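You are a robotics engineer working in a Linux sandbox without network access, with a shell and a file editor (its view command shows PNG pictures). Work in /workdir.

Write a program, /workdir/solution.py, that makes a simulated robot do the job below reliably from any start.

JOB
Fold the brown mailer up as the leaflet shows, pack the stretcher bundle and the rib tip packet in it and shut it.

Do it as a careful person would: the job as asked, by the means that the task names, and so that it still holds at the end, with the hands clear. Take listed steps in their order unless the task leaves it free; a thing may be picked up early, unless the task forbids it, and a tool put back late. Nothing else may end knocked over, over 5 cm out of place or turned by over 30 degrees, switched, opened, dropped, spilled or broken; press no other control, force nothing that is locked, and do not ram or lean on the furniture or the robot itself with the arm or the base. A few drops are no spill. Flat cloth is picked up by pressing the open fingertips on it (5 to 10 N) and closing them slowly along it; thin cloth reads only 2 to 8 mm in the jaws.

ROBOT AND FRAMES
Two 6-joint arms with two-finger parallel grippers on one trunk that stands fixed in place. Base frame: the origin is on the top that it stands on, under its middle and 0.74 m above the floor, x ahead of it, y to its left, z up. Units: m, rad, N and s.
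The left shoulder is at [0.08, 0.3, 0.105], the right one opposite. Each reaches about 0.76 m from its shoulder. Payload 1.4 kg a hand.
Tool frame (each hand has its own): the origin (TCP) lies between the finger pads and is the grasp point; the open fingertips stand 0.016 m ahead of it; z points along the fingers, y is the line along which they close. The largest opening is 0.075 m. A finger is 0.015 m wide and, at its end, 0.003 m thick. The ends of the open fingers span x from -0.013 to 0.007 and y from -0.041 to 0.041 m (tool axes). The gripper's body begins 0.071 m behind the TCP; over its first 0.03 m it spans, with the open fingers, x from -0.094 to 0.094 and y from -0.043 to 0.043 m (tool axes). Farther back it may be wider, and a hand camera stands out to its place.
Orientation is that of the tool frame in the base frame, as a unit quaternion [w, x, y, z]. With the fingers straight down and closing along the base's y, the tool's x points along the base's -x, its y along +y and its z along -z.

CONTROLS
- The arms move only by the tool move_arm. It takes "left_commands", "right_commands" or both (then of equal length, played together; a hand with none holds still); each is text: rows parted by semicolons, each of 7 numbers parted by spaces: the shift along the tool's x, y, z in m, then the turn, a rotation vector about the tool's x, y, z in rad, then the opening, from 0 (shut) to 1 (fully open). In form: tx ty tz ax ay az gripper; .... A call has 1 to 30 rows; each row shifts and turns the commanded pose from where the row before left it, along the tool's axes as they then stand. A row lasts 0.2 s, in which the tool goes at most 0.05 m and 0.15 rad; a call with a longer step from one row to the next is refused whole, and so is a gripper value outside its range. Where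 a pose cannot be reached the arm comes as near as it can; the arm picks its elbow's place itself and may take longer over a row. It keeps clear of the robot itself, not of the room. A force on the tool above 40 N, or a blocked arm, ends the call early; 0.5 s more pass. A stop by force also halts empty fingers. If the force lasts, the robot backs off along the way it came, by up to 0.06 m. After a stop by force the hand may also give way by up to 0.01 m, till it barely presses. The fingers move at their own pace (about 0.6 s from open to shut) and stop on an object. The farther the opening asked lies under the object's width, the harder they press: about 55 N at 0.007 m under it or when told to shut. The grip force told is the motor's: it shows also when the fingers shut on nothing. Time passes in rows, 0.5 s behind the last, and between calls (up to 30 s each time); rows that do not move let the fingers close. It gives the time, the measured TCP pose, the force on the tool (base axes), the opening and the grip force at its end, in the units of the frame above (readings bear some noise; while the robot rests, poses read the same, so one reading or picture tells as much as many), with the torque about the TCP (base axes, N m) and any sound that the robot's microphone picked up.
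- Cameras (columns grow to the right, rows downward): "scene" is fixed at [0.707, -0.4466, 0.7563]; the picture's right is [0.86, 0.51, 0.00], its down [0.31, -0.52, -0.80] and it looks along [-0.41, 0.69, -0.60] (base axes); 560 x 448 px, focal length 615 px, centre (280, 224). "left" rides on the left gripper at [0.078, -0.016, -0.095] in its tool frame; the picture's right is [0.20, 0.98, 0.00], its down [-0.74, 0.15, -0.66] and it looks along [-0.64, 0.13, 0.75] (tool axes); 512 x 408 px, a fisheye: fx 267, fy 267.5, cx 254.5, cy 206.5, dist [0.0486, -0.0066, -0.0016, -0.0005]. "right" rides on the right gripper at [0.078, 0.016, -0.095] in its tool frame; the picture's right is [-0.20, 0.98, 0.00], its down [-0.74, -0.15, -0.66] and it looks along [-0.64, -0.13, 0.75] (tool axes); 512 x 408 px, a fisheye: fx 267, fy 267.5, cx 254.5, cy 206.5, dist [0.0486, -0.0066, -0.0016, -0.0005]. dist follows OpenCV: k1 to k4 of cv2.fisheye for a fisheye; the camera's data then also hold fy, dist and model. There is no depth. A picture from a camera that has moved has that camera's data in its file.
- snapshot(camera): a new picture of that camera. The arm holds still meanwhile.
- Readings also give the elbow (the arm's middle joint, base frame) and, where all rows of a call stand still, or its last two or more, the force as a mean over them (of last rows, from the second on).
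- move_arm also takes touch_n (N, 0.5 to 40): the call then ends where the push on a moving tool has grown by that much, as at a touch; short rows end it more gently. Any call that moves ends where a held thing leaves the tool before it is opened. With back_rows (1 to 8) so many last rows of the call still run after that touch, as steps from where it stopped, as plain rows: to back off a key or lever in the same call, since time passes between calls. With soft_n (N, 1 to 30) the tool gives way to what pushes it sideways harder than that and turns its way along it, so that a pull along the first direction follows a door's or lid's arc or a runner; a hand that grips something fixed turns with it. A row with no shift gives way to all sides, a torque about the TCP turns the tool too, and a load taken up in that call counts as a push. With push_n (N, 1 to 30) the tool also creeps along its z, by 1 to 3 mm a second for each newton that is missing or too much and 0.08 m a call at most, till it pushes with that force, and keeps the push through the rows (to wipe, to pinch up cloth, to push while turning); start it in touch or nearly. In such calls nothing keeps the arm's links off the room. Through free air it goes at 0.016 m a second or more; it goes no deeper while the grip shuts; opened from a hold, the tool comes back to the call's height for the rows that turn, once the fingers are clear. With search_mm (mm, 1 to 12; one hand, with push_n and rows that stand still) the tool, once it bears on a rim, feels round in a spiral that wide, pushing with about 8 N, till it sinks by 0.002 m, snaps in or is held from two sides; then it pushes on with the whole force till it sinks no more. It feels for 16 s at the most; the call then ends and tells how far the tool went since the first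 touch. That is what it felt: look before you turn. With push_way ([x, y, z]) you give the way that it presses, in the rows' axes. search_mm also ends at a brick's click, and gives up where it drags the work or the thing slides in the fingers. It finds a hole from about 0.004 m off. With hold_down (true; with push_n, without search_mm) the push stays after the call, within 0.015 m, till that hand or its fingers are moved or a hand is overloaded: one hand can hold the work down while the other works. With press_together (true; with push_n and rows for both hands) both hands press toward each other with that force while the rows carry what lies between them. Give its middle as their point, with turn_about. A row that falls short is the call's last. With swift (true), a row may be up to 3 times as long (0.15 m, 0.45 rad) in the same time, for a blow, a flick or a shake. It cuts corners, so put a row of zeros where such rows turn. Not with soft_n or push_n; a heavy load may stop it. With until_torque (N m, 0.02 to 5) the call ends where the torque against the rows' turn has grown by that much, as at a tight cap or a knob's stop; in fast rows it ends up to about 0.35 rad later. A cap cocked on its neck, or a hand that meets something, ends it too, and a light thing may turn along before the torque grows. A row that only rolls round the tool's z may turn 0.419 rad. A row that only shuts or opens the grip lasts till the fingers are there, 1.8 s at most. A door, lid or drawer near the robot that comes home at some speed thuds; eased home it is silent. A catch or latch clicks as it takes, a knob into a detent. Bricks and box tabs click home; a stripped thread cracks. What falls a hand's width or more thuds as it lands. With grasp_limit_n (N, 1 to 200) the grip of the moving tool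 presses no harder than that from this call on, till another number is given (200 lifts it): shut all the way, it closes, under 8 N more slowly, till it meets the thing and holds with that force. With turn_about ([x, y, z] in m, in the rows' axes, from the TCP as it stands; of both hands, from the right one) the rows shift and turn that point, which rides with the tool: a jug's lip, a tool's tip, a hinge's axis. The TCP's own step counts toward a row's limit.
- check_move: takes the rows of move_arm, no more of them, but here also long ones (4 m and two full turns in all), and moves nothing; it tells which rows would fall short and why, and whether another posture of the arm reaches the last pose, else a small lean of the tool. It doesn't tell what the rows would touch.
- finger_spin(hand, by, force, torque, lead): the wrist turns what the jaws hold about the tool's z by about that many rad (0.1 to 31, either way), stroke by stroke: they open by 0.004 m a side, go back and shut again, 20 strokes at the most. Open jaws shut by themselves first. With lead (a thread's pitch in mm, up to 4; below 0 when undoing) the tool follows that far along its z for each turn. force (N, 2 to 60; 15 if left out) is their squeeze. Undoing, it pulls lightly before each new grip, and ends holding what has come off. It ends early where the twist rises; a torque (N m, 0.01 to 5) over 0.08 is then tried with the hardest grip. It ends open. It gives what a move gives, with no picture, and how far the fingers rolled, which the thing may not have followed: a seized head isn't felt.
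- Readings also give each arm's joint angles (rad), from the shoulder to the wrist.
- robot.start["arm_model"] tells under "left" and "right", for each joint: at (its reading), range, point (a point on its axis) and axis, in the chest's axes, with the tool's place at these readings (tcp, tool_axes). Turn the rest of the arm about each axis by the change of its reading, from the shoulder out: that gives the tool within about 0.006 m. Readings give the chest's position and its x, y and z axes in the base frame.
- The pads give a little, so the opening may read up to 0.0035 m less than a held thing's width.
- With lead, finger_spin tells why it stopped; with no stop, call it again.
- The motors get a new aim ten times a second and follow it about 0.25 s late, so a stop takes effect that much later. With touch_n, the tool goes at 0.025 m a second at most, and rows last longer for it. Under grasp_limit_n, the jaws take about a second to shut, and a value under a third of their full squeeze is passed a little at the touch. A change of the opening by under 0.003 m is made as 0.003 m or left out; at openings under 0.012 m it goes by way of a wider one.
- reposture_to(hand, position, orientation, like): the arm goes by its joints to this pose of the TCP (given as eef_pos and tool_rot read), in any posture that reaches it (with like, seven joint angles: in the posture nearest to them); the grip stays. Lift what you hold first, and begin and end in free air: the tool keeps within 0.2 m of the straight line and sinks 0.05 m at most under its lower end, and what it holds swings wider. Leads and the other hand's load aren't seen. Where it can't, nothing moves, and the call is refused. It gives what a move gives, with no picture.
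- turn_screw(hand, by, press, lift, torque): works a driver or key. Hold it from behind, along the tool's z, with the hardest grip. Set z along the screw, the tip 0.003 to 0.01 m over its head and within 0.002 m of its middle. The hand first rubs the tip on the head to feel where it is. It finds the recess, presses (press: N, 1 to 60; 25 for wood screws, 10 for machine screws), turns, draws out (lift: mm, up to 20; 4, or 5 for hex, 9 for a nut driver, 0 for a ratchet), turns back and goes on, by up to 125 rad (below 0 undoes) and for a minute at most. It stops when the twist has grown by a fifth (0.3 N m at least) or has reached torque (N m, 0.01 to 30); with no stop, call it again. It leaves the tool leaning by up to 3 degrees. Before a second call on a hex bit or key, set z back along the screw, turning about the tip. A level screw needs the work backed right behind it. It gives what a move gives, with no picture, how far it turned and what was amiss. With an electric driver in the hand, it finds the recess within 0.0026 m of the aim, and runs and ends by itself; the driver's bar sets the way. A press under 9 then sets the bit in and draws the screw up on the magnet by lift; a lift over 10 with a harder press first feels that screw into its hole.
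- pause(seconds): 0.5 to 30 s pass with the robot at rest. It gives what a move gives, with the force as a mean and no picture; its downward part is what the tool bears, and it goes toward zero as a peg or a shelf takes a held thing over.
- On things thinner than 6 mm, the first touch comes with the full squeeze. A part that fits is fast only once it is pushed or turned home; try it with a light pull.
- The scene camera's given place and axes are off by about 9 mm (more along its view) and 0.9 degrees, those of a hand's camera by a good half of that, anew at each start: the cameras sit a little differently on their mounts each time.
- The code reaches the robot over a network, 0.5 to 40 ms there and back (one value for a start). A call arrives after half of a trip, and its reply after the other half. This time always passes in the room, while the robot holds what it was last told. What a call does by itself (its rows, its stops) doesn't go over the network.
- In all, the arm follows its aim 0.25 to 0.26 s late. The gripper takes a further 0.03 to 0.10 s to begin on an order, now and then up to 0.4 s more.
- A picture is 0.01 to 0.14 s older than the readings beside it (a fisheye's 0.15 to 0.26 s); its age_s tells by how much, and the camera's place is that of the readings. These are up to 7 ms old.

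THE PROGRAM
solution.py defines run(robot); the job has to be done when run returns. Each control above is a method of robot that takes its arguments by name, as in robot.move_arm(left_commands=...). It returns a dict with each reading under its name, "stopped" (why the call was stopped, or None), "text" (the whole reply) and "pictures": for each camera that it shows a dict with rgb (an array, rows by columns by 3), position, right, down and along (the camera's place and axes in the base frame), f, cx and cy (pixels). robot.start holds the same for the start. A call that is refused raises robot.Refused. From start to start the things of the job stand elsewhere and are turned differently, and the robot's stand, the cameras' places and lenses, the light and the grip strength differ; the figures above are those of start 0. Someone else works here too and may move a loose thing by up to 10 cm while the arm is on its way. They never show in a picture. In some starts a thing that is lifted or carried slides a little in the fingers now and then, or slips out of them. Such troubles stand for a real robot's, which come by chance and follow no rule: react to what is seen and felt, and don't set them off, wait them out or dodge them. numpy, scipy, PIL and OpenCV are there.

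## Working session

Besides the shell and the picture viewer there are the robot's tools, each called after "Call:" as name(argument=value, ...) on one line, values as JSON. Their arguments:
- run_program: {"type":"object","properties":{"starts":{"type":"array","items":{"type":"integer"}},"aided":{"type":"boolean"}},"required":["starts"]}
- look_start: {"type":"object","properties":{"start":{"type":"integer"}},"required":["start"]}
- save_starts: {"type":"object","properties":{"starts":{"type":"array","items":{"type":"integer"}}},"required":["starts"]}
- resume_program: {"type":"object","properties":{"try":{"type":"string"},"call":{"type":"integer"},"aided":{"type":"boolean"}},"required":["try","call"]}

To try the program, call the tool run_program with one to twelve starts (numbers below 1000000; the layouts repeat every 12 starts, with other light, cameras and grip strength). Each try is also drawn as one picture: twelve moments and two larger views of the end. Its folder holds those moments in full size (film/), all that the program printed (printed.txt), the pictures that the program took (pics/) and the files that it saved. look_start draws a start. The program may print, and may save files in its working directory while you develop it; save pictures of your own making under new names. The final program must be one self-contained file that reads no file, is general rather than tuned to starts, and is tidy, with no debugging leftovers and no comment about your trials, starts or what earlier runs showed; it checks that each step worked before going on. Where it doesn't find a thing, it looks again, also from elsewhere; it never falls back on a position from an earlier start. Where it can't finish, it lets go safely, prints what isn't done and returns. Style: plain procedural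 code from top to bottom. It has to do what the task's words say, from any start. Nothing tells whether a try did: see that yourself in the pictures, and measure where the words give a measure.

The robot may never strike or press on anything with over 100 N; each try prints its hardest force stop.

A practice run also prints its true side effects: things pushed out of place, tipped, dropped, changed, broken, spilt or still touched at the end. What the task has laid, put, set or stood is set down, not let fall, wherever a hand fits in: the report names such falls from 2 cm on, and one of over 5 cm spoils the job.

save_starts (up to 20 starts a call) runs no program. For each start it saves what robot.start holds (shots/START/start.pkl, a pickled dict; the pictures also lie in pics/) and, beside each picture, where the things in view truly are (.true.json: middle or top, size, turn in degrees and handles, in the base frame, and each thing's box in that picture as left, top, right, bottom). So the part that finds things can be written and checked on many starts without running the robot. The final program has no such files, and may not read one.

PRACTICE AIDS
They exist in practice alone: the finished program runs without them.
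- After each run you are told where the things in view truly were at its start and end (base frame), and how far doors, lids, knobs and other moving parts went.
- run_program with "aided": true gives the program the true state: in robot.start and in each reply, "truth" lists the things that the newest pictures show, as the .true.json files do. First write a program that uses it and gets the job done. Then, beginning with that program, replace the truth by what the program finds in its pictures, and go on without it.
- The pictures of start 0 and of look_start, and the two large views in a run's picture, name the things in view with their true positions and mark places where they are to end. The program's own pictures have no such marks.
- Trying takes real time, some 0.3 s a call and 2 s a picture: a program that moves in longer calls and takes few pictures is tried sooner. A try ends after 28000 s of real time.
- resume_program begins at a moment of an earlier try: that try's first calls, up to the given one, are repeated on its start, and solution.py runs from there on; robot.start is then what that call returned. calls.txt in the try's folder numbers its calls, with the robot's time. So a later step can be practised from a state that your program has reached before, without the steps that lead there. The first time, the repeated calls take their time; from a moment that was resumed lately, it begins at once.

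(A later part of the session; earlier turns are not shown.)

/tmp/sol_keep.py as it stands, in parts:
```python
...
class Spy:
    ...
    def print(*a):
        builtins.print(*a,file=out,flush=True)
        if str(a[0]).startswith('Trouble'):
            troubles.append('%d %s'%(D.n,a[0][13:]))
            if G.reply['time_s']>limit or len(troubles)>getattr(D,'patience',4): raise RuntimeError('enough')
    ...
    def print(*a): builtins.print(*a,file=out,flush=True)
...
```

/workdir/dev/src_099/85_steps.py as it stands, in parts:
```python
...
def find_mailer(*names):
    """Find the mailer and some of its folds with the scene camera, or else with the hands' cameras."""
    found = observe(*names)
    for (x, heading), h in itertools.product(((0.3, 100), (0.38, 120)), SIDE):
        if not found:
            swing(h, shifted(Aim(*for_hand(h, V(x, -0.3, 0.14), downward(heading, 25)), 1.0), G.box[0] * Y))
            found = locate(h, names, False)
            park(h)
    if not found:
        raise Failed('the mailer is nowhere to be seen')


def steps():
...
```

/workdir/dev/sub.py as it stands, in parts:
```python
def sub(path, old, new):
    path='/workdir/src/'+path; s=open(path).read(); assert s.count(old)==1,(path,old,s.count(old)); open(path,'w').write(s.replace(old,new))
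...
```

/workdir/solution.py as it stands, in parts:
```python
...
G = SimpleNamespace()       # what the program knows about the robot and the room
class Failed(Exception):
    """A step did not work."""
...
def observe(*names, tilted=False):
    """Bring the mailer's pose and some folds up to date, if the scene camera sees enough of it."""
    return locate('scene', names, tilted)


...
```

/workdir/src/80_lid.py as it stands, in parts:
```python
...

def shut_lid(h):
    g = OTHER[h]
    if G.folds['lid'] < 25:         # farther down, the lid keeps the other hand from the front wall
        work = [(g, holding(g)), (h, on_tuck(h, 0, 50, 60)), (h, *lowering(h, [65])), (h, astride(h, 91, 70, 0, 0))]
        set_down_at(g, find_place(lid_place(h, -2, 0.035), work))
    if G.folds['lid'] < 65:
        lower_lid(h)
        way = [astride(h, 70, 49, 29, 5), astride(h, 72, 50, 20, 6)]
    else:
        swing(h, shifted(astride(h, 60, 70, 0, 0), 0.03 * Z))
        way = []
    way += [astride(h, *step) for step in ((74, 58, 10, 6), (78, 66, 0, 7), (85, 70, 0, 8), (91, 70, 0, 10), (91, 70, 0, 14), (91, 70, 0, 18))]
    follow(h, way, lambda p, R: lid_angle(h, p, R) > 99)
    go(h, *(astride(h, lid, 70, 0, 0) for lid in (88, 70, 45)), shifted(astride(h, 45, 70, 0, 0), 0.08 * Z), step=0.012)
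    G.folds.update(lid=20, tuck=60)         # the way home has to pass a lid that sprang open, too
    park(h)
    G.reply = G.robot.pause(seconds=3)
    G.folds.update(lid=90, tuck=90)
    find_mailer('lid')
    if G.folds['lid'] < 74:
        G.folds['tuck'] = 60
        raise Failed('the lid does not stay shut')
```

View /workdir/pics/m.png

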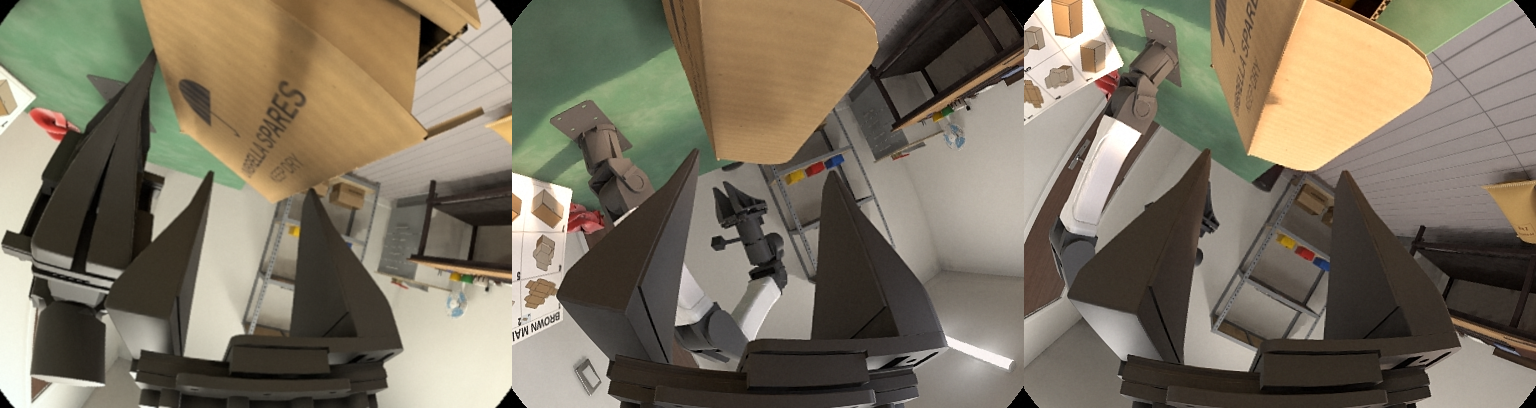

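```bash
cd /workdir/dev && python3 - <<'E'
from sub import *
import glob,inspect
print(inspect.getsource(sub))
E
ls ../src; cat release.py
```

```text
def sub(path, old, new):
    path='/workdir/src/'+path; s=open(path).read(); assert s.count(old)==1,(path,old,s.count(old)); open(path,'w').write(s.replace(old,new))

10_arm.py
20_box.py
30_see.py
40_start.py
50_walls.py
60_sides.py
70_goods.py
80_lid.py
85_steps.py
90_run.py
"""final build: src without the practice lines"""
import glob,re,subprocess
parts=[]
for f in sorted(glob.glob('/workdir/src/[1-9]*.py')):
    lines=[l for l in open(f).read().split('\n') if not re.match(r"\s*st\(",l) and not l.endswith('# dbg')]
    parts.append('\n'.join(lines).strip('\n'))
s='\n\n\n'.join(parts)+'\n'
assert not re.search(r"\bD\.|dbg|\bst\(|\bsave\(",s)
open('/workdir/solution.py','w').write(s); compile(s,'s','exec'); print(len(s.split('\n')),'lines')
```

```bash
cd /workdir/dev && python3 - <<'E'
from sub import *
sub('85_steps.py',"""        raise Failed('the mailer is nowhere to be seen')
""","""        raise Failed('the mailer is nowhere to be seen')
    return found
""")
sub('80_lid.py',"""    G.folds.update(lid=90, tuck=90)
    find_mailer('lid')
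    if G.folds['lid'] < 74:
        G.folds['tuck'] = 60
""","""    if not is_shut():
        G.folds['tuck'] = 60
""")
sub('80_lid.py',"""def shut_lid(h):
""","""def is_shut():
    \"\"\"A lid that has sprung up may have nearly the outline of a shut one, so both are fitted.\"\"\"
    G.folds.update(lid=90, tuck=90)
    shut = find_mailer('lid')
    if G.folds['lid'] < 74:
        return False
    G.folds.update(lid=52, tuck=58)
    sprung = observe('lid', 'tuck')
    return not (sprung and G.folds['lid'] < 65 and sprung.support > shut.support)


def shut_lid(h):
""")
E
python3 release.py && python3 -m pyflakes ../solution.py 2>/dev/null | head; cp ../solution.py release_105.py; rm -rf src_105; cp -r ../src src_105; diff release_099.py release_105.py
```

```text
2084 lines
677,678c677,678
<     red = redness(rgb)
<     score = cv2.copyMakeBorder((red > 0.03).astype(np.float32) - (red < -0.03), 64, 64, 64, 64, cv2.BORDER_CONSTANT)
---
>     score = np.select([tan(rgb, view.glare) > 0.09, redness(rgb) < -0.03], [1, -1])
>     score = cv2.copyMakeBorder(np.float32(score), 64, 64, 64, 64, cv2.BORDER_CONSTANT)
853a854,855
>     if 'lid' in names:      # the side walls then hold the back wall, whose tilt would else pass for the lid's
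>         loose['back'] = 0.3
865c867
<         return max(tries, key=lambda f: f.support * (1 - f.missing) * (1 + f.good) * (1 + 0.1 * (f is tries[0])))
---
>         return max(tries, key=lambda f: f.support * (1 - f.missing) * (1 + f.good) * (1 + favour * (f is tries[0])))
867a870,871
>     # From close by, little of the outline shows, and later fits may drift along it.
>     favour = 0.5 if h and gap_between(G.box, tries[0].box)[0] < 0.006 else 0.1
933a938
>     G.lid_shift = 0.0
1023,1024c1028
<             G.parking[h] = angle
<             park(h)
---
>             swing(h, out_of_the_way(h, angle))
1025a1030,1031
>         for h in SIDE if angle else ():
>             park(h)
1936a1943,1949
> def jam(h):
>     """1 if the hand is too far back, so that the tuck flap wedges it; -1 if its rear finger stands on the flap; else 0."""
>     p, R = tool(h)
>     behind, _, below = G.box[1].T @ (G.aim[h].p - p)
>     return (lid_angle(h, p, R) < 38) * (-1 if below < -0.016 else int(behind > 0.0085))
> 
> 
1943a1957
>     G.box = G.box[0] + G.lid_shift * G.box[1] @ X, G.box[1]
1946,1953c1960,1975
<     follow(h, lowering(h, np.arange(lids[-1] + 4, 45, 6)))
<     allow_for_sliding(42)
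<     for deepest in (115, 123, 130):
<         if follow(h, lowering(h, (46, 52, 58, 62, 65, 65), deepest), is_in):
<             return
<         allow_for_sliding(62)
<         if is_in(*tool(h)):
<             return
---
>     if follow(h, lowering(h, np.arange(lids[-1] + 4, 45, 6)), lambda p, R: jam(h)):
>         G.lid_shift += 0.006 * jam(h)
>     else:
>         allow_for_sliding(42)
>         for deepest in (115, 123, 130):
>             if G.box[0][0] > G.edge - 0.025:
>                 break
>             if follow(h, lowering(h, (46, 52, 58, 62, 65, 65), deepest), is_in):
>                 return
>             allow_for_sliding(62)
>             if is_in(*tool(h)):
>                 return
>     opened = Aim(*tool(h), 70 / 75)
>     go(h, opened, opened, shifted(opened, 0.09 * Z), step=0.012)
>     G.folds.update(lid=np.clip(G.folds['lid'], 0, 30), tuck=60, back=90)
>     park(h)
1956a1979,1989
> def is_shut():
>     """A lid that has sprung up may have nearly the outline of a shut one, so both are fitted."""
>     G.folds.update(lid=90, tuck=90)
>     shut = find_mailer('lid')
>     if G.folds['lid'] < 74:
>         return False
>     G.folds.update(lid=52, tuck=58)
>     sprung = observe('lid', 'tuck')
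>     return not (sprung and G.folds['lid'] < 65 and sprung.support > shut.support)
> 
> 
1974,1976c2007
<     G.folds.update(lid=90, tuck=90)
<     find_mailer('lid')
<     if G.folds['lid'] < 74:
---
>     if not is_shut():
2009a2041
>     return found
```

Call:
run_program(starts=[240,241,242,243,244,245,246,247,248,249,250,251])

```text
start 240: the program ran to its end; ended at 835 s after 354 calls; force stops 0; side effects: none; picture: runs/105_start240/film.png
truly, at the start (base frame, m): brown mailer middle [0.257, 0.204, 0.002], turned 52.0 degrees; stretcher bundle middle [0.125, 0.55, 0.018], turned -177.0 degrees; brown mailer inside top [0.254, 0.206, 0.003], turned 52.0 degrees; rib tip packet middle [0.268, 0.552, 0.019], turned 94.0 degrees; brown mailer right front ear middle [0.398, 0.248, 0.002], turned to -0.0 degrees (shut 90.0, open 0.0); brown mailer right wall top middle [0.36, 0.336, 0.002], turned to 0.0 degrees (shut 90.0, open 0.0); brown mailer right outer wall middle [0.338, 0.308, 0.002], turned to -0.0 degrees (shut 90.0, open 0.0); brown mailer right inner wall middle [0.381, 0.363, 0.002], turned to 0.0 degrees (shut 90.0, open 0.0); brown mailer right back ear middle [0.265, 0.351, 0.002], turned to 0.0 degrees (shut 90.0, open 0.0); brown mailer front wall middle [0.324, 0.151, 0.002], turned to 0.0 degrees (shut 90.0, open 0.0); brown mailer back wall middle [0.189, 0.256, 0.002], turned to -0.0 degrees (shut 90.0, open 0.0); brown mailer right lid wing middle [0.193, 0.397, 0.002], turned to 0.0 degrees (shut 90.0, open 0.0); brown mailer lid middle [0.123, 0.308, 0.002], turned to -0.0 degrees (shut 90.0, open 0.0); brown mailer left front ear middle [0.249, 0.056, 0.002], turned to -0.0 degrees (shut 90.0, open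 0.0); brown mailer left outer wall middle [0.175, 0.099, 0.002], turned to -0.0 degrees (shut 90.0, open 0.0); brown mailer left back ear middle [0.116, 0.16, 0.002], turned to 0.0 degrees (shut 90.0, open 0.0)
truly, at the end (base frame, m): brown mailer middle [0.284, 0.02, 0.002], turned 88.0 degrees; stretcher bundle middle [0.303, 0.024, 0.012], turned -93.0 degrees; rib tip packet middle [0.259, 0.042, 0.013], turned -93.0 degrees; goods board middle [0.17, 0.551, 0.005], turned 91.0 degrees; brown mailer right wall top middle [0.287, 0.117, 0.065], turned to 80.5 degrees (shut 90.0, open 0.0); brown mailer right outer wall middle [0.287, 0.12, 0.033], turned to 89.6 degrees (shut 90.0, open 0.0); brown mailer right inner wall middle [0.287, 0.113, 0.035], turned to 98.8 degrees (shut 90.0, open 0.0); brown mailer right lid wing middle [0.286, 0.109, 0.039], turned to 89.1 degrees (shut 90.0, open 0.0)
truly, parts that move: brown mailer right front ear turns from 90 (shut) to 0 (open) degrees: -0 at the start, -27.2 to 172 on the way, 89.5 at the end; brown mailer right wall top turns from 90 (shut) to 0 (open) degrees: 0 at the start, 0 to 99.2 on the way, 80.5 at the end; brown mailer right outer wall turns from 90 (shut) to 0 (open) degrees: -0 at the start, -0.7 to 90.4 on the way, 89.6 at the end; brown mailer right inner wall turns from 90 (shut) to 0 (open) degrees: 0 at the start, 0 to 110.3 on the way, 98.8 at the end; brown mailer right back ear turns from 90 (shut) to 0 (open) degrees: 0 at the start, -3.8 to 172 on the way, 89.5 at the end; brown mailer front wall turns from 90 (shut) to 0 (open) degrees: 0 at the start, -2.8 to 147.7 on the way, 89.2 at the end; brown mailer back wall turns from 90 (shut) to 0 (open) degrees: -0 at the start, -0.4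 to 143.5 on the way, 91.2 at the end; brown mailer right lid wing turns from 90 (shut) to 0 (open) degrees: 0 at the start, 0 to 172 on the way, 89.1 at the end
The mailer is folded, packed and shut.

start 241: the program ran to its end; ended at 910 s after 384 calls; force stops 0; side effects: none; picture: runs/105_start241/film.png
truly, at the start (base frame, m): brown mailer middle [0.209, -0.174, 0.002], turned 92.0 degrees; stretcher bundle middle [0.059, 0.146, 0.018], turned -179.0 degrees; brown mailer inside top [0.205, -0.174, 0.003], turned 92.0 degrees; rib tip packet middle [0.202, 0.144, 0.019], turned 92.0 degrees; brown mailer left front ear middle [0.298, -0.292, 0.002], turned to -0.0 degrees (shut 90.0, open 0.0); brown mailer front wall middle [0.294, -0.171, 0.002], turned to -0.0 degrees (shut 90.0, open 0.0); brown mailer left outer wall middle [0.214, -0.306, 0.002], turned to -0.0 degrees (shut 90.0, open 0.0); brown mailer left wall top middle [0.215, -0.341, 0.002], turned to 0.0 degrees (shut 90.0, open 0.0); brown mailer left inner wall middle [0.216, -0.375, 0.002], turned to 0.0 degrees (shut 90.0, open 0.0); brown mailer left back ear middle [0.129, -0.298, 0.002], turned to 0.0 degrees (shut 90.0, open 0.0); brown mailer right front ear middle [0.289, -0.05, 0.002], turned to -0.0 degrees (shut 90.0, open 0.0); brown mailer back wall middle [0.124, -0.177, 0.002], turned to -0.0 degrees (shut 90.0, open 0.0); brown mailer right outer wall middle [0.205, -0.041, 0.002], turned to -0.0 degrees (shut 90.0, open 0.0); goods board middle [0.104, 0.146, 0.005], turned 89.0 degrees; brown mailer left lid wing middle [0.044, -0.292, 0.002], turned to 0.0 degrees (shut 90.0, open 0.0); brown mailer right back ear middle [0.121, -0.055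, 0.002], turned to 0.0 degrees (shut 90.0, open 0.0)
truly, at the end (base frame, m): brown mailer middle [0.261, -0.027, 0.002], turned 90.0 degrees; stretcher bundle middle [0.28, -0.026, 0.012], turned 92.0 degrees; rib tip packet middle [0.243, -0.055, 0.013], turned 90.0 degrees; brown mailer left wall top middle [0.261, -0.125, 0.065], turned to 81.6 degrees (shut 90.0, open 0.0); brown mailer left outer wall middle [0.261, -0.128, 0.033], turned to 89.6 degrees (shut 90.0, open 0.0); brown mailer left inner wall middle [0.261, -0.121, 0.035], turned to 97.6 degrees (shut 90.0, open 0.0); goods board middle [0.104, 0.147, 0.005], turned 90.0 degrees; brown mailer right wall top middle [0.26, 0.071, 0.065], turned to 83.6 degrees (shut 90.0, open 0.0)
truly, parts that move: brown mailer left front ear turns from 90 (shut) to 0 (open) degrees: -0 at the start, -27.8 to 172 on the way, 89.5 at the end; brown mailer front wall turns from 90 (shut) to 0 (open) degrees: -0 at the start, -2.9 to 148.2 on the way, 89.2 at the end; brown mailer left outer wall turns from 90 (shut) to 0 (open) degrees: -0 at the start, -0.8 to 90.4 on the way, 89.6 at the end; brown mailer left wall top turns from 90 (shut) to 0 (open) degrees: 0 at the start, 0 to 99.5 on the way, 81.6 at the end; brown mailer left inner wall turns from 90 (shut) to 0 (open) degrees: 0 at the start, 0 to 109.1 on the way, 97.6 at the end; brown mailer left back ear turns from 90 (shut) to 0 (open) degrees: 0 at the start, -2.7 to 172 on the way, 89.5 at the end; brown mailer right front ear turns from 90 (shut) to 0 (open) degrees: -0 at the start, -27.8 to 172 on the way, 89.5 at the end; brown mailer back wall turns from 90 (shut) to 0 (open) degrees: -0 at the start, -0.3 to 141.6 on the way, 91.2 at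 the end
The mailer is folded, packed and shut.

start 242: the program ran to its end; ended at 849 s after 364 calls; force stops 0; side effects: none; picture: runs/105_start242/film.png
truly, at the start (base frame, m): brown mailer middle [0.21, 0.158, 0.002], turned 59.0 degrees; stretcher bundle middle [0.123, 0.602, 0.018], turned 104.0 degrees; brown mailer inside top [0.206, 0.161, 0.003], turned 59.0 degrees; rib tip packet middle [0.154, 0.462, 0.019], turned 15.0 degrees; brown mailer right inner wall middle [0.314, 0.331, 0.002], turned to 0.0 degrees (shut 90.0, open 0.0); brown mailer right front ear middle [0.344, 0.219, 0.002], turned to -0.0 degrees (shut 90.0, open 0.0); brown mailer right wall top middle [0.296, 0.302, 0.002], turned to 0.0 degrees (shut 90.0, open 0.0); brown mailer right outer wall middle [0.278, 0.272, 0.002], turned to -0.0 degrees (shut 90.0, open 0.0); brown mailer right back ear middle [0.2, 0.306, 0.002], turned to 0.0 degrees (shut 90.0, open 0.0); brown mailer front wall middle [0.283, 0.114, 0.002], turned to 0.0 degrees (shut 90.0, open 0.0); brown mailer back wall middle [0.136, 0.203, 0.002], turned to -0.0 degrees (shut 90.0, open 0.0); brown mailer right lid wing middle [0.123, 0.343, 0.002], turned to 0.0 degrees (shut 90.0, open 0.0); brown mailer left front ear middle [0.219, 0.011, 0.002], turned to -0.0 degrees (shut 90.0, open 0.0); brown mailer lid middle [0.065, 0.246, 0.002], turned to -0.0 degrees (shut 90.0, open 0.0); brown mailer left outer wall middle [0.141, 0.045, 0.002], turned to -0.0 degrees (shut 90.0, open 0.0); goods board middle [0.133, 0.558, 0.005], turned 12.0 degrees
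truly, at the end (base frame, m): brown mailer middle [0.274, 0.024, 0.002], turned 85.0 degrees; stretcher bundle middle [0.296, 0.024, 0.012], turned -96.0 degrees; rib tip packet middle [0.252, 0.044, 0.013], turned -95.0 degrees; goods board middle [0.133, 0.558, 0.005], turned 12.0 degrees; brown mailer right wall top middle [0.283, 0.122, 0.065], turned to 81.1 degrees (shut 90.0, open 0.0); brown mailer right outer wall middle [0.283, 0.125, 0.033], turned to 89.6 degrees (shut 90.0, open 0.0); brown mailer right inner wall middle [0.283, 0.118, 0.035], turned to 98.1 degrees (shut 90.0, open 0.0); brown mailer right lid wing middle [0.281, 0.114, 0.039], turned to 89.1 degrees (shut 90.0, open 0.0)
truly, parts that move: brown mailer right inner wall turns from 90 (shut) to 0 (open) degrees: 0 at the start, 0 to 105.1 on the way, 98.1 at the end; brown mailer right front ear turns from 90 (shut) to 0 (open) degrees: -0 at the start, -27.2 to 172 on the way, 89.5 at the end; brown mailer right wall top turns from 90 (shut) to 0 (open) degrees: 0 at the start, -0.1 to 99.5 on the way, 81.1 at the end; brown mailer right outer wall turns from 90 (shut) to 0 (open) degrees: -0 at the start, -0.8 to 90.4 on the way, 89.6 at the end; brown mailer right back ear turns from 90 (shut) to 0 (open) degrees: 0 at the start, -2.4 to 172 on the way, 89.5 at the end; brown mailer front wall turns from 90 (shut) to 0 (open) degrees: 0 at the start, -2.8 to 147.7 on the way, 89.2 at the end; brown mailer back wall turns from 90 (shut) to 0 (open) degrees: -0 at the start, -0.2 to 143.5 on the way, 91.2 at the end; brown mailer right lid wing turns from 90 (shut) to 0 (open) degrees: 0 at the start, 0 to 172 on the way, 89.1 at the end
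The mailer is folded, packed and shut.

start 243: the program ran to its end; ended at 891 s after 383 calls; force stops 0; side effects: none; picture: runs/105_start243/film.png
truly, at the start (base frame, m): brown mailer middle [0.202, 0.228, 0.002], turned 82.0 degrees; stretcher bundle middle [0.144, 0.534, 0.018], turned -124.0 degrees; brown mailer inside top [0.198, 0.228, 0.003], turned 82.0 degrees; rib tip packet middle [0.228, 0.649, 0.019], turned 147.0 degrees; brown mailer right front ear middle [0.302, 0.337, 0.002], turned to -0.0 degrees (shut 90.0, open 0.0); brown mailer front wall middle [0.286, 0.216, 0.002], turned to 0.0 degrees (shut 90.0, open 0.0); brown mailer right outer wall middle [0.22, 0.359, 0.002], turned to -0.0 degrees (shut 90.0, open 0.0); brown mailer right wall top middle [0.225, 0.394, 0.002], turned to 0.0 degrees (shut 90.0, open 0.0); brown mailer right inner wall middle [0.229, 0.428, 0.002], turned to 0.0 degrees (shut 90.0, open 0.0); brown mailer left front ear middle [0.269, 0.096, 0.002], turned to -0.0 degrees (shut 90.0, open 0.0); brown mailer right back ear middle [0.135, 0.36, 0.002], turned to 0.0 degrees (shut 90.0, open 0.0); brown mailer back wall middle [0.117, 0.24, 0.002], turned to -0.0 degrees (shut 90.0, open 0.0); brown mailer left outer wall middle [0.184, 0.097, 0.002], turned to -0.0 degrees (shut 90.0, open 0.0); brown mailer left wall top middle [0.179, 0.062, 0.002], turned to 0.0 degrees (shut 90.0, open 0.0); brown mailer left back ear middle [0.102, 0.119, 0.002], turned to 0.0 degrees (shut 90.0, open 0.0); brown mailer left inner wall middle [0.174, 0.028, 0.002], turned to 0.0 degrees (shut 90.0, open 0.0)
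truly, at the end (base frame, m): brown mailer middle [0.285, 0.031, 0.002], turned 86.0 degrees; stretcher bundle middle [0.306, 0.022, 0.012], turned 86.0 degrees; rib tip packet middle [0.262, 0.052, 0.013], turned -96.0 degrees; goods board middle [0.17, 0.57, 0.005], turned 144.0 degrees; brown mailer right wall top middle [0.291, 0.128, 0.065], turned to 80.8 degrees (shut 90.0, open 0.0); brown mailer right outer wall middle [0.291, 0.132, 0.033], turned to 89.6 degrees (shut 90.0, open 0.0); brown mailer right inner wall middle [0.291, 0.124, 0.035], turned to 98.4 degrees (shut 90.0, open 0.0); brown mailer right lid wing middle [0.292, 0.12, 0.047], turned to 88.9 degrees (shut 90.0, open 0.0)
truly, parts that move: brown mailer right front ear turns from 90 (shut) to 0 (open) degrees: -0 at the start, -26.7 to 172 on the way, 89.5 at the end; brown mailer front wall turns from 90 (shut) to 0 (open) degrees: 0 at the start, -2.9 to 147.5 on the way, 89 at the end; brown mailer right outer wall turns from 90 (shut) to 0 (open) degrees: -0 at the start, -1 to 90.4 on the way, 89.6 at the end; brown mailer right wall top turns from 90 (shut) to 0 (open) degrees: 0 at the start, 0 to 99.5 on the way, 80.8 at the end; brown mailer right inner wall turns from 90 (shut) to 0 (open) degrees: 0 at the start, 0 to 109.9 on the way, 98.4 at the end; brown mailer left front ear turns from 90 (shut) to 0 (open) degrees: -0 at the start, -26.7 to 172 on the way, 89.5 at the end; brown mailer right back ear turns from 90 (shut) to 0 (open) degrees: 0 at the start, -3.8 to 172 on the way, 89.5 at the end; brown mailer back wall turns from 90 (shut) to 0 (open) degrees: -0 at the start, -0.2 to 143.4 on the way, 90.5 at the end
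The mailer is folded, packed and shut.

start 244: the program ran to its end; ended at 849 s after 360 calls; force stops 0; side effects: none; picture: runs/105_start244/film.png
truly, at the start (base frame, m): brown mailer middle [0.231, 0.214, 0.002], turned 75.0 degrees; stretcher bundle middle [0.092, 0.596, 0.018], turned 126.0 degrees; brown mailer inside top [0.227, 0.215, 0.003], turned 75.0 degrees; rib tip packet middle [0.172, 0.478, 0.019], turned 37.0 degrees; brown mailer right front ear middle [0.344, 0.31, 0.002], turned to -0.0 degrees (shut 90.0, open 0.0); brown mailer front wall middle [0.314, 0.192, 0.002], turned to 0.0 degrees (shut 90.0, open 0.0); brown mailer right outer wall middle [0.265, 0.342, 0.002], turned to -0.0 degrees (shut 90.0, open 0.0); brown mailer right wall top middle [0.274, 0.376, 0.002], turned to 0.0 degrees (shut 90.0, open 0.0); brown mailer right inner wall middle [0.283, 0.409, 0.002], turned to 0.0 degrees (shut 90.0, open 0.0); brown mailer right back ear middle [0.181, 0.353, 0.002], turned to 0.0 degrees (shut 90.0, open 0.0); brown mailer left front ear middle [0.281, 0.075, 0.002], turned to -0.0 degrees (shut 90.0, open 0.0); brown mailer back wall middle [0.148, 0.236, 0.002], turned to -0.0 degrees (shut 90.0, open 0.0); brown mailer left outer wall middle [0.197, 0.086, 0.002], turned to -0.0 degrees (shut 90.0, open 0.0); brown mailer right lid wing middle [0.096, 0.366, 0.002], turned to 0.0 degrees (shut 90.0, open 0.0); brown mailer left wall top middle [0.188, 0.052, 0.002], turned to 0.0 degrees (shut 90.0, open 0.0); brown mailer left back ear middle [0.119, 0.118, 0.002], turned to 0.0 degrees (shut 90.0, open 0.0)
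truly, at the end (base frame, m): brown mailer middle [0.287, 0.033, 0.002], turned 89.0 degrees; stretcher bundle middle [0.309, 0.038, 0.012], turned -91.0 degrees; rib tip packet middle [0.263, 0.053, 0.013], turned -91.0 degrees; goods board middle [0.117, 0.559, 0.005], turned 34.0 degrees; brown mailer right wall top middle [0.289, 0.131, 0.065], turned to 83.8 degrees (shut 90.0, open 0.0); brown mailer right outer wall middle [0.289, 0.134, 0.033], turned to 89.6 degrees (shut 90.0, open 0.0); brown mailer right inner wall middle [0.289, 0.127, 0.034], turned to 95.5 degrees (shut 90.0, open 0.0); brown mailer right lid wing middle [0.288, 0.123, 0.039], turned to 89.1 degrees (shut 90.0, open 0.0)
truly, parts that move: brown mailer right front ear turns from 90 (shut) to 0 (open) degrees: -0 at the start, -26.5 to 172 on the way, 89.5 at the end; brown mailer front wall turns from 90 (shut) to 0 (open) degrees: 0 at the start, -2.8 to 147.5 on the way, 89.2 at the end; brown mailer right outer wall turns from 90 (shut) to 0 (open) degrees: -0 at the start, -0.9 to 90.4 on the way, 89.6 at the end; brown mailer right wall top turns from 90 (shut) to 0 (open) degrees: 0 at the start, 0 to 99.5 on the way, 83.8 at the end; brown mailer right inner wall turns from 90 (shut) to 0 (open) degrees: 0 at the start, 0 to 105.6 on the way, 95.5 at the end; brown mailer right back ear turns from 90 (shut) to 0 (open) degrees: 0 at the start, -4.1 to 172 on the way, 89.5 at the end; brown mailer left front ear turns from 90 (shut) to 0 (open) degrees: -0 at the start, -26.5 to 172 on the way, 89.5 at the end; brown mailer back wall turns from 90 (shut) to 0 (open) degrees: -0 at the start, -0.3 to 143.6 on the way, 91.2 at the end
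The mailer is folded, packed and shut.

start 245: the program ran to its end; ended at 922 s after 394 calls; force stops 0; side effects: none; picture: runs/105_start245/film.png
truly, at the start (base frame, m): brown mailer middle [0.166, 0.118, 0.002], turned 87.0 degrees; stretcher bundle middle [0.071, 0.634, 0.018], turned 77.0 degrees; brown mailer inside top [0.162, 0.118, 0.003], turned 87.0 degrees; rib tip packet middle [0.034, 0.496, 0.019], turned -12.0 degrees; brown mailer right front ear middle [0.258, 0.234, 0.002], turned to -0.0 degrees (shut 90.0, open 0.0); brown mailer right inner wall middle [0.178, 0.319, 0.002], turned to 0.0 degrees (shut 90.0, open 0.0); brown mailer right wall top middle [0.176, 0.285, 0.002], turned to 0.0 degrees (shut 90.0, open 0.0); brown mailer right outer wall middle [0.174, 0.25, 0.002], turned to -0.0 degrees (shut 90.0, open 0.0); brown mailer front wall middle [0.251, 0.113, 0.002], turned to 0.0 degrees (shut 90.0, open 0.0); brown mailer right back ear middle [0.09, 0.244, 0.002], turned to 0.0 degrees (shut 90.0, open 0.0); brown mailer left inner wall middle [0.154, -0.084, 0.002], turned to 0.0 degrees (shut 90.0, open 0.0); brown mailer left front ear middle [0.243, -0.008, 0.002], turned to -0.0 degrees (shut 90.0, open 0.0); brown mailer left wall top middle [0.156, -0.049, 0.002], turned to 0.0 degrees (shut 90.0, open 0.0); brown mailer back wall middle [0.081, 0.123, 0.002], turned to -0.0 degrees (shut 90.0, open 0.0); brown mailer left outer wall middle [0.158, -0.015, 0.002], turned to -0.0 degrees (shut 90.0, open 0.0); brown mailer right lid wing middle [0.004, 0.24, 0.002], turned to 0.0 degrees (shut 90.0, open 0.0)
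truly, at the end (base frame, m): brown mailer middle [0.252, 0.019, 0.002], turned 91.0 degrees; stretcher bundle middle [0.272, 0.02, 0.012], turned -90.0 degrees; rib tip packet middle [0.227, 0.046, 0.013], turned 87.0 degrees; goods board middle [0.059, 0.59, 0.005], turned -15.0 degrees; brown mailer right wall top middle [0.251, 0.117, 0.065], turned to 81.9 degrees (shut 90.0, open 0.0); brown mailer right outer wall middle [0.25, 0.12, 0.033], turned to 89.6 degrees (shut 90.0, open 0.0); brown mailer right inner wall middle [0.251, 0.113, 0.035], turned to 97.4 degrees (shut 90.0, open 0.0); brown mailer right lid wing middle [0.25, 0.109, 0.039], turned to 89.1 degrees (shut 90.0, open 0.0); brown mailer left wall top middle [0.253, -0.078, 0.065], turned to 81.5 degrees (shut 90.0, open 0.0)
truly, parts that move: brown mailer right front ear turns from 90 (shut) to 0 (open) degrees: -0 at the start, -27.9 to 172 on the way, 89.5 at the end; brown mailer right inner wall turns from 90 (shut) to 0 (open) degrees: 0 at the start, 0 to 110.8 on the way, 97.4 at the end; brown mailer right wall top turns from 90 (shut) to 0 (open) degrees: 0 at the start, 0 to 99.4 on the way, 81.9 at the end; brown mailer right outer wall turns from 90 (shut) to 0 (open) degrees: -0 at the start, -0.7 to 90.4 on the way, 89.6 at the end; brown mailer front wall turns from 90 (shut) to 0 (open) degrees: 0 at the start, -2.4 to 148.5 on the way, 89.2 at the end; brown mailer right back ear turns from 90 (shut) to 0 (open) degrees: 0 at the start, -12.5 to 172 on the way, 89.5 at the end; brown mailer left inner wall turns from 90 (shut) to 0 (open) degrees: 0 at the start, 0 to 111.2 on the way, 97.8 at the end; brown mailer left front ear turns from 90 (shut) to 0 (open) degrees: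 -0 at the start, -27.9 to 172 on the way, 89.5 at the end
The mailer is folded, packed and shut.

start 246: the program ran to its end; ended at 895 s after 381 calls; force stops 0; side effects: none; picture: runs/105_start246/film.png
truly, at the start (base frame, m): brown mailer middle [0.213, 0.127, 0.002], turned 96.0 degrees; stretcher bundle middle [0.155, 0.599, 0.018], turned 43.0 degrees; brown mailer inside top [0.209, 0.126, 0.003], turned 96.0 degrees; rib tip packet middle [0.048, 0.504, 0.019], turned -46.0 degrees; brown mailer right front ear middle [0.284, 0.257, 0.002], turned to -0.0 degrees (shut 90.0, open 0.0); brown mailer front wall middle [0.298, 0.136, 0.002], turned to 0.0 degrees (shut 90.0, open 0.0); brown mailer right outer wall middle [0.199, 0.258, 0.002], turned to -0.0 degrees (shut 90.0, open 0.0); brown mailer right wall top middle [0.195, 0.293, 0.002], turned to 0.0 degrees (shut 90.0, open 0.0); brown mailer right inner wall middle [0.191, 0.327, 0.002], turned to 0.0 degrees (shut 90.0, open 0.0); brown mailer left inner wall middle [0.235, -0.074, 0.002], turned to 0.0 degrees (shut 90.0, open 0.0); brown mailer right back ear middle [0.116, 0.238, 0.002], turned to 0.0 degrees (shut 90.0, open 0.0); brown mailer left front ear middle [0.31, 0.015, 0.002], turned to -0.0 degrees (shut 90.0, open 0.0); brown mailer left wall top middle [0.232, -0.04, 0.002], turned to 0.0 degrees (shut 90.0, open 0.0); brown mailer back wall middle [0.128, 0.117, 0.002], turned to -0.0 degrees (shut 90.0, open 0.0); brown mailer left outer wall middle [0.228, -0.005, 0.002], turned to -0.0 degrees (shut 90.0, open 0.0); brown mailer right lid wing middle [0.032, 0.22, 0.002], turned to 0.0 degrees (shut 90.0, open 0.0)
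truly, at the end (base frame, m): brown mailer middle [0.271, 0.033, 0.002], turned 89.0 degrees; stretcher bundle middle [0.293, 0.035, 0.012], turned -89.0 degrees; rib tip packet middle [0.246, 0.053, 0.013], turned 90.0 degrees; goods board middle [0.121, 0.569, 0.005], turned -49.0 degrees; brown mailer right wall top middle [0.272, 0.13, 0.065], turned to 82.0 degrees (shut 90.0, open 0.0); brown mailer right outer wall middle [0.272, 0.134, 0.033], turned to 89.6 degrees (shut 90.0, open 0.0); brown mailer right inner wall middle [0.272, 0.126, 0.035], turned to 97.3 degrees (shut 90.0, open 0.0); brown mailer right lid wing middle [0.271, 0.122, 0.039], turned to 89.1 degrees (shut 90.0, open 0.0)
truly, parts that move: brown mailer right front ear turns from 90 (shut) to 0 (open) degrees: -0 at the start, -27.8 to 172 on the way, 89.5 at the end; brown mailer front wall turns from 90 (shut) to 0 (open) degrees: 0 at the start, -3 to 148.1 on the way, 89.2 at the end; brown mailer right outer wall turns from 90 (shut) to 0 (open) degrees: -0 at the start, -0.8 to 90.4 on the way, 89.6 at the end; brown mailer right wall top turns from 90 (shut) to 0 (open) degrees: 0 at the start, 0 to 99.5 on the way, 82 at the end; brown mailer right inner wall turns from 90 (shut) to 0 (open) degrees: 0 at the start, 0 to 110.6 on the way, 97.3 at the end; brown mailer left inner wall turns from 90 (shut) to 0 (open) degrees: 0 at the start, 0 to 107.3 on the way, 96.5 at the end; brown mailer right back ear turns from 90 (shut) to 0 (open) degrees: 0 at the start, -2.4 to 172 on the way, 89.5 at the end; brown mailer left front ear turns from 90 (shut) to 0 (open) degrees: -0 at the start, -27.8 to 172 on the way, 89.5 at the end
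The mailer is folded, packed and shut.

start 247: the program ran to its end; ended at 910 s after 391 calls; force stops 0; side effects: none; picture: runs/105_start247/film.png
truly, at the start (base frame, m): brown mailer middle [0.179, 0.129, 0.002], turned 113.0 degrees; stretcher bundle middle [0.109, 0.504, 0.018], turned -178.0 degrees; brown mailer inside top [0.176, 0.128, 0.003], turned 113.0 degrees; rib tip packet middle [0.252, 0.505, 0.019], turned 93.0 degrees; brown mailer right front ear middle [0.21, 0.274, 0.002], turned to -0.0 degrees (shut 90.0, open 0.0); brown mailer front wall middle [0.258, 0.162, 0.002], turned to 0.0 degrees (shut 90.0, open 0.0); brown mailer left front ear middle [0.304, 0.05, 0.002], turned to -0.0 degrees (shut 90.0, open 0.0); brown mailer right outer wall middle [0.128, 0.251, 0.002], turned to -0.0 degrees (shut 90.0, open 0.0); brown mailer left inner wall middle [0.258, -0.056, 0.002], turned to 0.0 degrees (shut 90.0, open 0.0); brown mailer right wall top middle [0.114, 0.283, 0.002], turned to 0.0 degrees (shut 90.0, open 0.0); brown mailer right inner wall middle [0.101, 0.315, 0.002], turned to 0.0 degrees (shut 90.0, open 0.0); brown mailer left wall top middle [0.244, -0.025, 0.002], turned to 0.0 degrees (shut 90.0, open 0.0); goods board middle [0.154, 0.504, 0.005], turned 90.0 degrees; brown mailer left outer wall middle [0.231, 0.007, 0.002], turned to -0.0 degrees (shut 90.0, open 0.0); brown mailer right back ear middle [0.055, 0.208, 0.002], turned to 0.0 degrees (shut 90.0, open 0.0); brown mailer back wall middle [0.1, 0.096, 0.002], turned to -0.0 degrees (shut 90.0, open 0.0)
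truly, at the end (base frame, m): brown mailer middle [0.298, 0.023, 0.002], turned 91.0 degrees; stretcher bundle middle [0.318, 0.028, 0.012], turned -90.0 degrees; rib tip packet middle [0.271, 0.037, 0.013], turned -88.0 degrees; goods board middle [0.154, 0.504, 0.005], turned 90.0 degrees; white tray middle [-0.195, 0.615, 0.015], turned 90.0 degrees
truly, parts that move: brown mailer right front ear turns from 90 (shut) to 0 (open) degrees: -0 at the start, -26.4 to 172 on the way, 89.5 at the end; brown mailer front wall turns from 90 (shut) to 0 (open) degrees: 0 at the start, -3 to 147.4 on the way, 89.2 at the end; brown mailer left front ear turns from 90 (shut) to 0 (open) degrees: -0 at the start, -26.4 to 172 on the way, 89.5 at the end; brown mailer right outer wall turns from 90 (shut) to 0 (open) degrees: -0 at the start, -0.9 to 90.4 on the way, 89.6 at the end; brown mailer left inner wall turns from 90 (shut) to 0 (open) degrees: 0 at the start, 0 to 110.8 on the way, 96.5 at the end; brown mailer right wall top turns from 90 (shut) to 0 (open) degrees: 0 at the start, 0 to 99.4 on the way, 82.1 at the end; brown mailer right inner wall turns from 90 (shut) to 0 (open) degrees: 0 at the start, 0 to 105.5 on the way, 97.2 at the end; brown mailer left wall top turns from 90 (shut) to 0 (open) degrees: 0 at the start, -0.2 to 99.4 on the way, 82.8 at the end
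The mailer is folded, packed and shut.

start 248: the program ran to its end; ended at 898 s after 375 calls; force stops 0; side effects: none; picture: runs/105_start248/film.png
truly, at the start (base frame, m): brown mailer middle [0.236, 0.198, 0.002], turned 77.0 degrees; stretcher bundle middle [0.196, 0.577, 0.018], turned 160.0 degrees; brown mailer inside top [0.232, 0.199, 0.003], turned 77.0 degrees; rib tip packet middle [0.329, 0.523, 0.019], turned 71.0 degrees; goods board middle [0.238, 0.56, 0.005], turned 68.0 degrees; white tray middle [-0.145, 0.665, 0.015], turned 90.0 degrees; brown mailer right lid wing middle [0.097, 0.347, 0.002], turned to 0.0 degrees (shut 90.0, open 0.0); brown mailer right inner wall middle [0.283, 0.395, 0.002], turned to 0.0 degrees (shut 90.0, open 0.0); brown mailer right back ear middle [0.182, 0.336, 0.002], turned to 0.0 degrees (shut 90.0, open 0.0); brown mailer right wall top middle [0.275, 0.361, 0.002], turned to 0.0 degrees (shut 90.0, open 0.0); short shaft middle [0.035, 1.025, 0.097], turned 90.0 degrees; brown mailer right outer wall middle [0.267, 0.327, 0.002], turned to -0.0 degrees (shut 90.0, open 0.0); brown mailer left inner wall middle [0.19, 0.002, 0.002], turned to 0.0 degrees (shut 90.0, open 0.0); buffer spring middle [0.1, 1.025, 0.022], turned 90.0 degrees; brown mailer left front ear middle [0.29, 0.061, 0.002], turned to -0.0 degrees (shut 90.0, open 0.0); red rosette middle [0.165, 1.025, 0.021], turned 90.0 degrees
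truly, at the end (base frame, m): brown mailer middle [0.282, 0.021, 0.002], turned 88.0 degrees; stretcher bundle middle [0.303, 0.026, 0.012], turned -92.0 degrees; rib tip packet middle [0.258, 0.045, 0.013], turned -91.0 degrees; goods board middle [0.238, 0.56, 0.005], turned 68.0 degrees; brown mailer right wall top middle [0.285, 0.119, 0.065], turned to 82.2 degrees (shut 90.0, open 0.0); brown mailer right outer wall middle [0.285, 0.122, 0.033], turned to 89.6 degrees (shut 90.0, open 0.0); brown mailer right inner wall middle [0.285, 0.115, 0.034], turned to 97.1 degrees (shut 90.0, open 0.0); brown mailer right lid wing middle [0.284, 0.111, 0.039], turned to 89.1 degrees (shut 90.0, open 0.0)
truly, parts that move: brown mailer right lid wing turns from 90 (shut) to 0 (open) degrees: 0 at the start, 0 to 172 on the way, 89.1 at the end; brown mailer right inner wall turns from 90 (shut) to 0 (open) degrees: 0 at the start, 0 to 109.3 on the way, 97.1 at the end; brown mailer right back ear turns from 90 (shut) to 0 (open) degrees: 0 at the start, -3.6 to 172 on the way, 89.5 at the end; brown mailer right wall top turns from 90 (shut) to 0 (open) degrees: 0 at the start, 0 to 99.1 on the way, 82.2 at the end; brown mailer right outer wall turns from 90 (shut) to 0 (open) degrees: -0 at the start, -0.7 to 90.4 on the way, 89.6 at the end; brown mailer left inner wall turns from 90 (shut) to 0 (open) degrees: 0 at the start, 0 to 110.5 on the way, 96.7 at the end; brown mailer left front ear turns from 90 (shut) to 0 (open) degrees: -0 at the start, -26.4 to 172 on the way, 89.5 at the end; brown mailer right front ear turns from 90 (shut) to 0 (open) degrees: -0 at the start, -26.4 to 172 on the way, 89.5 at the end
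The mailer is folded, packed and shut.

start 249: the program ran to its end; ended at 910 s after 391 calls; force stops 0; side effects: none; picture: runs/105_start249/film.png
truly, at the start (base frame, m): brown mailer middle [0.242, 0.159, 0.002], turned 69.0 degrees; stretcher bundle middle [0.211, 0.468, 0.018], turned -124.0 degrees; brown mailer inside top [0.238, 0.16, 0.003], turned 69.0 degrees; rib tip packet middle [0.296, 0.584, 0.019], turned 147.0 degrees; brown mailer right front ear middle [0.364, 0.242, 0.002], turned to -0.0 degrees (shut 90.0, open 0.0); brown mailer right wall top middle [0.302, 0.315, 0.002], turned to 0.0 degrees (shut 90.0, open 0.0); brown mailer right inner wall middle [0.314, 0.347, 0.002], turned to 0.0 degrees (shut 90.0, open 0.0); brown mailer right outer wall middle [0.289, 0.282, 0.002], turned to -0.0 degrees (shut 90.0, open 0.0); brown mailer front wall middle [0.322, 0.128, 0.002], turned to 0.0 degrees (shut 90.0, open 0.0); brown mailer right back ear middle [0.207, 0.302, 0.002], turned to 0.0 degrees (shut 90.0, open 0.0); brown mailer back wall middle [0.162, 0.189, 0.002], turned to -0.0 degrees (shut 90.0, open 0.0); goods board middle [0.238, 0.505, 0.005], turned 144.0 degrees; brown mailer right lid wing middle [0.124, 0.324, 0.002], turned to 0.0 degrees (shut 90.0, open 0.0); brown mailer left front ear middle [0.278, 0.015, 0.002], turned to -0.0 degrees (shut 90.0, open 0.0); brown mailer lid middle [0.084, 0.219, 0.002], turned to -0.0 degrees (shut 90.0, open 0.0); brown mailer left outer wall middle [0.195, 0.035, 0.002], turned to -0.0 degrees (shut 90.0, open 0.0)
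truly, at the end (base frame, m): brown mailer middle [0.294, 0.021, 0.002], turned 87.0 degrees; stretcher bundle middle [0.318, 0.017, 0.012], turned 87.0 degrees; rib tip packet middle [0.272, 0.043, 0.013], turned -95.0 degrees; goods board middle [0.238, 0.505, 0.005], turned 144.0 degrees; brown mailer right wall top middle [0.299, 0.119, 0.065], turned to 81.5 degrees (shut 90.0, open 0.0); brown mailer right outer wall middle [0.299, 0.122, 0.033], turned to 89.6 degrees (shut 90.0, open 0.0); brown mailer right inner wall middle [0.298, 0.115, 0.035], turned to 97.8 degrees (shut 90.0, open 0.0); brown mailer right lid wing middle [0.297, 0.111, 0.039], turned to 89.1 degrees (shut 90.0, open 0.0); white tray middle [-0.145, 0.565, 0.015], turned 90.0 degrees; red rosette middle [0.165, 0.925, 0.021], turned 90.0 degrees
truly, parts that move: brown mailer right front ear turns from 90 (shut) to 0 (open) degrees: -0 at the start, -27.8 to 172 on the way, 89.5 at the end; brown mailer right wall top turns from 90 (shut) to 0 (open) degrees: 0 at the start, 0 to 99.5 on the way, 81.5 at the end; brown mailer right inner wall turns from 90 (shut) to 0 (open) degrees: 0 at the start, 0 to 109.2 on the way, 97.8 at the end; brown mailer right outer wall turns from 90 (shut) to 0 (open) degrees: -0 at the start, -1 to 90.4 on the way, 89.6 at the end; brown mailer front wall turns from 90 (shut) to 0 (open) degrees: 0 at the start, -3.3 to 148.3 on the way, 89.2 at the end; brown mailer right back ear turns from 90 (shut) to 0 (open) degrees: 0 at the start, -2.8 to 172 on the way, 89.5 at the end; brown mailer back wall turns from 90 (shut) to 0 (open) degrees: -0 at the start, -0.5 to 143.7 on the way, 91.2 at the end; brown mailer right lid wing turns from 90 (shut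) to 0 (open) degrees: 0 at the start, 0 to 172 on the way, 89.1 at the end
The mailer is folded, packed and shut.

start 250: the program ran to its end; ended at 967 s after 398 calls; force stops 0; side effects: none; picture: runs/105_start250/film.png
truly, at the start (base frame, m): brown mailer middle [0.238, -0.134, 0.002], turned 110.0 degrees; stretcher bundle middle [0.125, 0.153, 0.018], turned -172.0 degrees; brown mailer inside top [0.234, -0.135, 0.003], turned 110.0 degrees; rib tip packet middle [0.267, 0.168, 0.019], turned 99.0 degrees; brown mailer left front ear middle [0.359, -0.219, 0.002], turned to -0.0 degrees (shut 90.0, open 0.0); brown mailer left inner wall middle [0.307, -0.323, 0.002], turned to 0.0 degrees (shut 90.0, open 0.0); brown mailer left wall top middle [0.295, -0.291, 0.002], turned to 0.0 degrees (shut 90.0, open 0.0); brown mailer left outer wall middle [0.283, -0.258, 0.002], turned to -0.0 degrees (shut 90.0, open 0.0); brown mailer left back ear middle [0.201, -0.276, 0.002], turned to 0.0 degrees (shut 90.0, open 0.0); brown mailer front wall middle [0.318, -0.104, 0.002], turned to 0.0 degrees (shut 90.0, open 0.0); goods board middle [0.17, 0.158, 0.005], turned 96.0 degrees; brown mailer back wall middle [0.157, -0.163, 0.002], turned to -0.0 degrees (shut 90.0, open 0.0); brown mailer left lid wing middle [0.117, -0.298, 0.002], turned to 0.0 degrees (shut 90.0, open 0.0); brown mailer right front ear middle [0.275, 0.009, 0.002], turned to -0.0 degrees (shut 90.0, open 0.0); brown mailer right inner wall middle [0.169, 0.056, 0.002], turned to 0.0 degrees (shut 90.0, open 0.0); brown mailer lid middle [0.079, -0.192, 0.002], turned to -0.0 degrees (shut 90.0, open 0.0)
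truly, at the end (base frame, m): brown mailer middle [0.27, -0.029, 0.002], turned 90.0 degrees; stretcher bundle middle [0.293, -0.028, 0.012], turned 90.0 degrees; rib tip packet middle [0.247, -0.011, 0.013], turned 91.0 degrees; goods board middle [0.17, 0.158, 0.005], turned 96.0 degrees; brown mailer left wall top middle [0.27, -0.127, 0.065], turned to 82.2 degrees (shut 90.0, open 0.0); brown mailer left outer wall middle [0.27, -0.13, 0.033], turned to 89.6 degrees (shut 90.0, open 0.0); brown mailer left inner wall middle [0.27, -0.123, 0.034], turned to 97.1 degrees (shut 90.0, open 0.0)
truly, parts that move: brown mailer left front ear turns from 90 (shut) to 0 (open) degrees: -0 at the start, -27.7 to 172 on the way, 89.5 at the end; brown mailer left inner wall turns from 90 (shut) to 0 (open) degrees: 0 at the start, 0 to 102.7 on the way, 97.1 at the end; brown mailer left wall top turns from 90 (shut) to 0 (open) degrees: 0 at the start, 0 to 99.5 on the way, 82.2 at the end; brown mailer left outer wall turns from 90 (shut) to 0 (open) degrees: -0 at the start, -0.5 to 90.4 on the way, 89.6 at the end; brown mailer left back ear turns from 90 (shut) to 0 (open) degrees: 0 at the start, -3.1 to 172 on the way, 89.5 at the end; brown mailer front wall turns from 90 (shut) to 0 (open) degrees: 0 at the start, -3.1 to 147.8 on the way, 89.2 at the end; brown mailer back wall turns from 90 (shut) to 0 (open) degrees: -0 at the start, -0.3 to 143.3 on the way, 91.2 at the end; brown mailer left lid wing turns from 90 (shut) to 0 (open) degrees: 0 at the start, 0 to 172 on the way, 89.1 at the end
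Trouble with the left ears: the fold of the left front ear has not held.
The mailer is folded, packed and shut.

start 251: the program ran to its end; ended at 852 s after 366 calls; force stops 0; side effects: none; picture: runs/105_start251/film.png
truly, at the start (base frame, m): brown mailer middle [0.242, 0.194, 0.002], turned 78.0 degrees; stretcher bundle middle [0.154, 0.603, 0.018], turned 115.0 degrees; brown mailer inside top [0.238, 0.195, 0.003], turned 78.0 degrees; rib tip packet middle [0.21, 0.471, 0.019], turned 26.0 degrees; goods board middle [0.172, 0.561, 0.005], turned 23.0 degrees; white tray middle [-0.195, 0.615, 0.015], turned 90.0 degrees; buffer spring middle [0.05, 0.975, 0.022], turned 90.0 degrees; short shaft middle [-0.015, 0.975, 0.097], turned 90.0 degrees; red rosette middle [0.115, 0.975, 0.021], turned 90.0 degrees; brown mailer right lid wing middle [0.1, 0.34, 0.002], turned to 0.0 degrees (shut 90.0, open 0.0); brown mailer right inner wall middle [0.285, 0.391, 0.002], turned to 0.0 degrees (shut 90.0, open 0.0); peg board middle [0.05, 1.005, 0.02], turned 90.0 degrees; brown mailer right back ear middle [0.186, 0.33, 0.002], turned to 0.0 degrees (shut 90.0, open 0.0); brown mailer left inner wall middle [0.199, -0.003, 0.002], turned to 0.0 degrees (shut 90.0, open 0.0); brown mailer right wall top middle [0.278, 0.357, 0.002], turned to 0.0 degrees (shut 90.0, open 0.0); square blue handle middle [0.115, 1.035, 0.037], turned 90.0 degrees
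truly, at the end (base frame, m): brown mailer middle [0.285, 0.019, 0.002], turned 91.0 degrees; stretcher bundle middle [0.304, 0.019, 0.012], turned -89.0 degrees; rib tip packet middle [0.26, 0.035, 0.013], turned -89.0 degrees; goods board middle [0.172, 0.561, 0.005], turned 23.0 degrees; brown mailer right wall top middle [0.282, 0.117, 0.065], turned to 81.2 degrees (shut 90.0, open 0.0); brown mailer right outer wall middle [0.282, 0.12, 0.033], turned to 89.6 degrees (shut 90.0, open 0.0); brown mailer right inner wall middle [0.282, 0.113, 0.035], turned to 98.1 degrees (shut 90.0, open 0.0); brown mailer right lid wing middle [0.281, 0.109, 0.039], turned to 89.1 degrees (shut 90.0, open 0.0); brown mailer left wall top middle [0.287, -0.079, 0.065], turned to 84.9 degrees (shut 90.0, open 0.0)
truly, parts that move: brown mailer right lid wing turns from 90 (shut) to 0 (open) degrees: 0 at the start, 0 to 172 on the way, 89.1 at the end; brown mailer right inner wall turns from 90 (shut) to 0 (open) degrees: 0 at the start, 0 to 109.9 on the way, 98.1 at the end; brown mailer right back ear turns from 90 (shut) to 0 (open) degrees: 0 at the start, -3.8 to 172 on the way, 89.5 at the end; brown mailer left inner wall turns from 90 (shut) to 0 (open) degrees: 0 at the start, 0 to 110.2 on the way, 94.4 at the end; brown mailer right wall top turns from 90 (shut) to 0 (open) degrees: 0 at the start, 0 to 99.6 on the way, 81.2 at the end; brown mailer right outer wall turns from 90 (shut) to 0 (open) degrees: -0 at the start, -0.5 to 90.4 on the way, 89.6 at the end; brown mailer right front ear turns from 90 (shut) to 0 (open) degrees: -0 at the start, -27.8 to 172 on the way, 89.5 at the end; brown mailer back wall turns from 90 (shut) to 0 (open) degrees: -0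 at the start, -0.2 to 143.7 on the way, 91.2 at the end
The mailer is folded, packed and shut.
```

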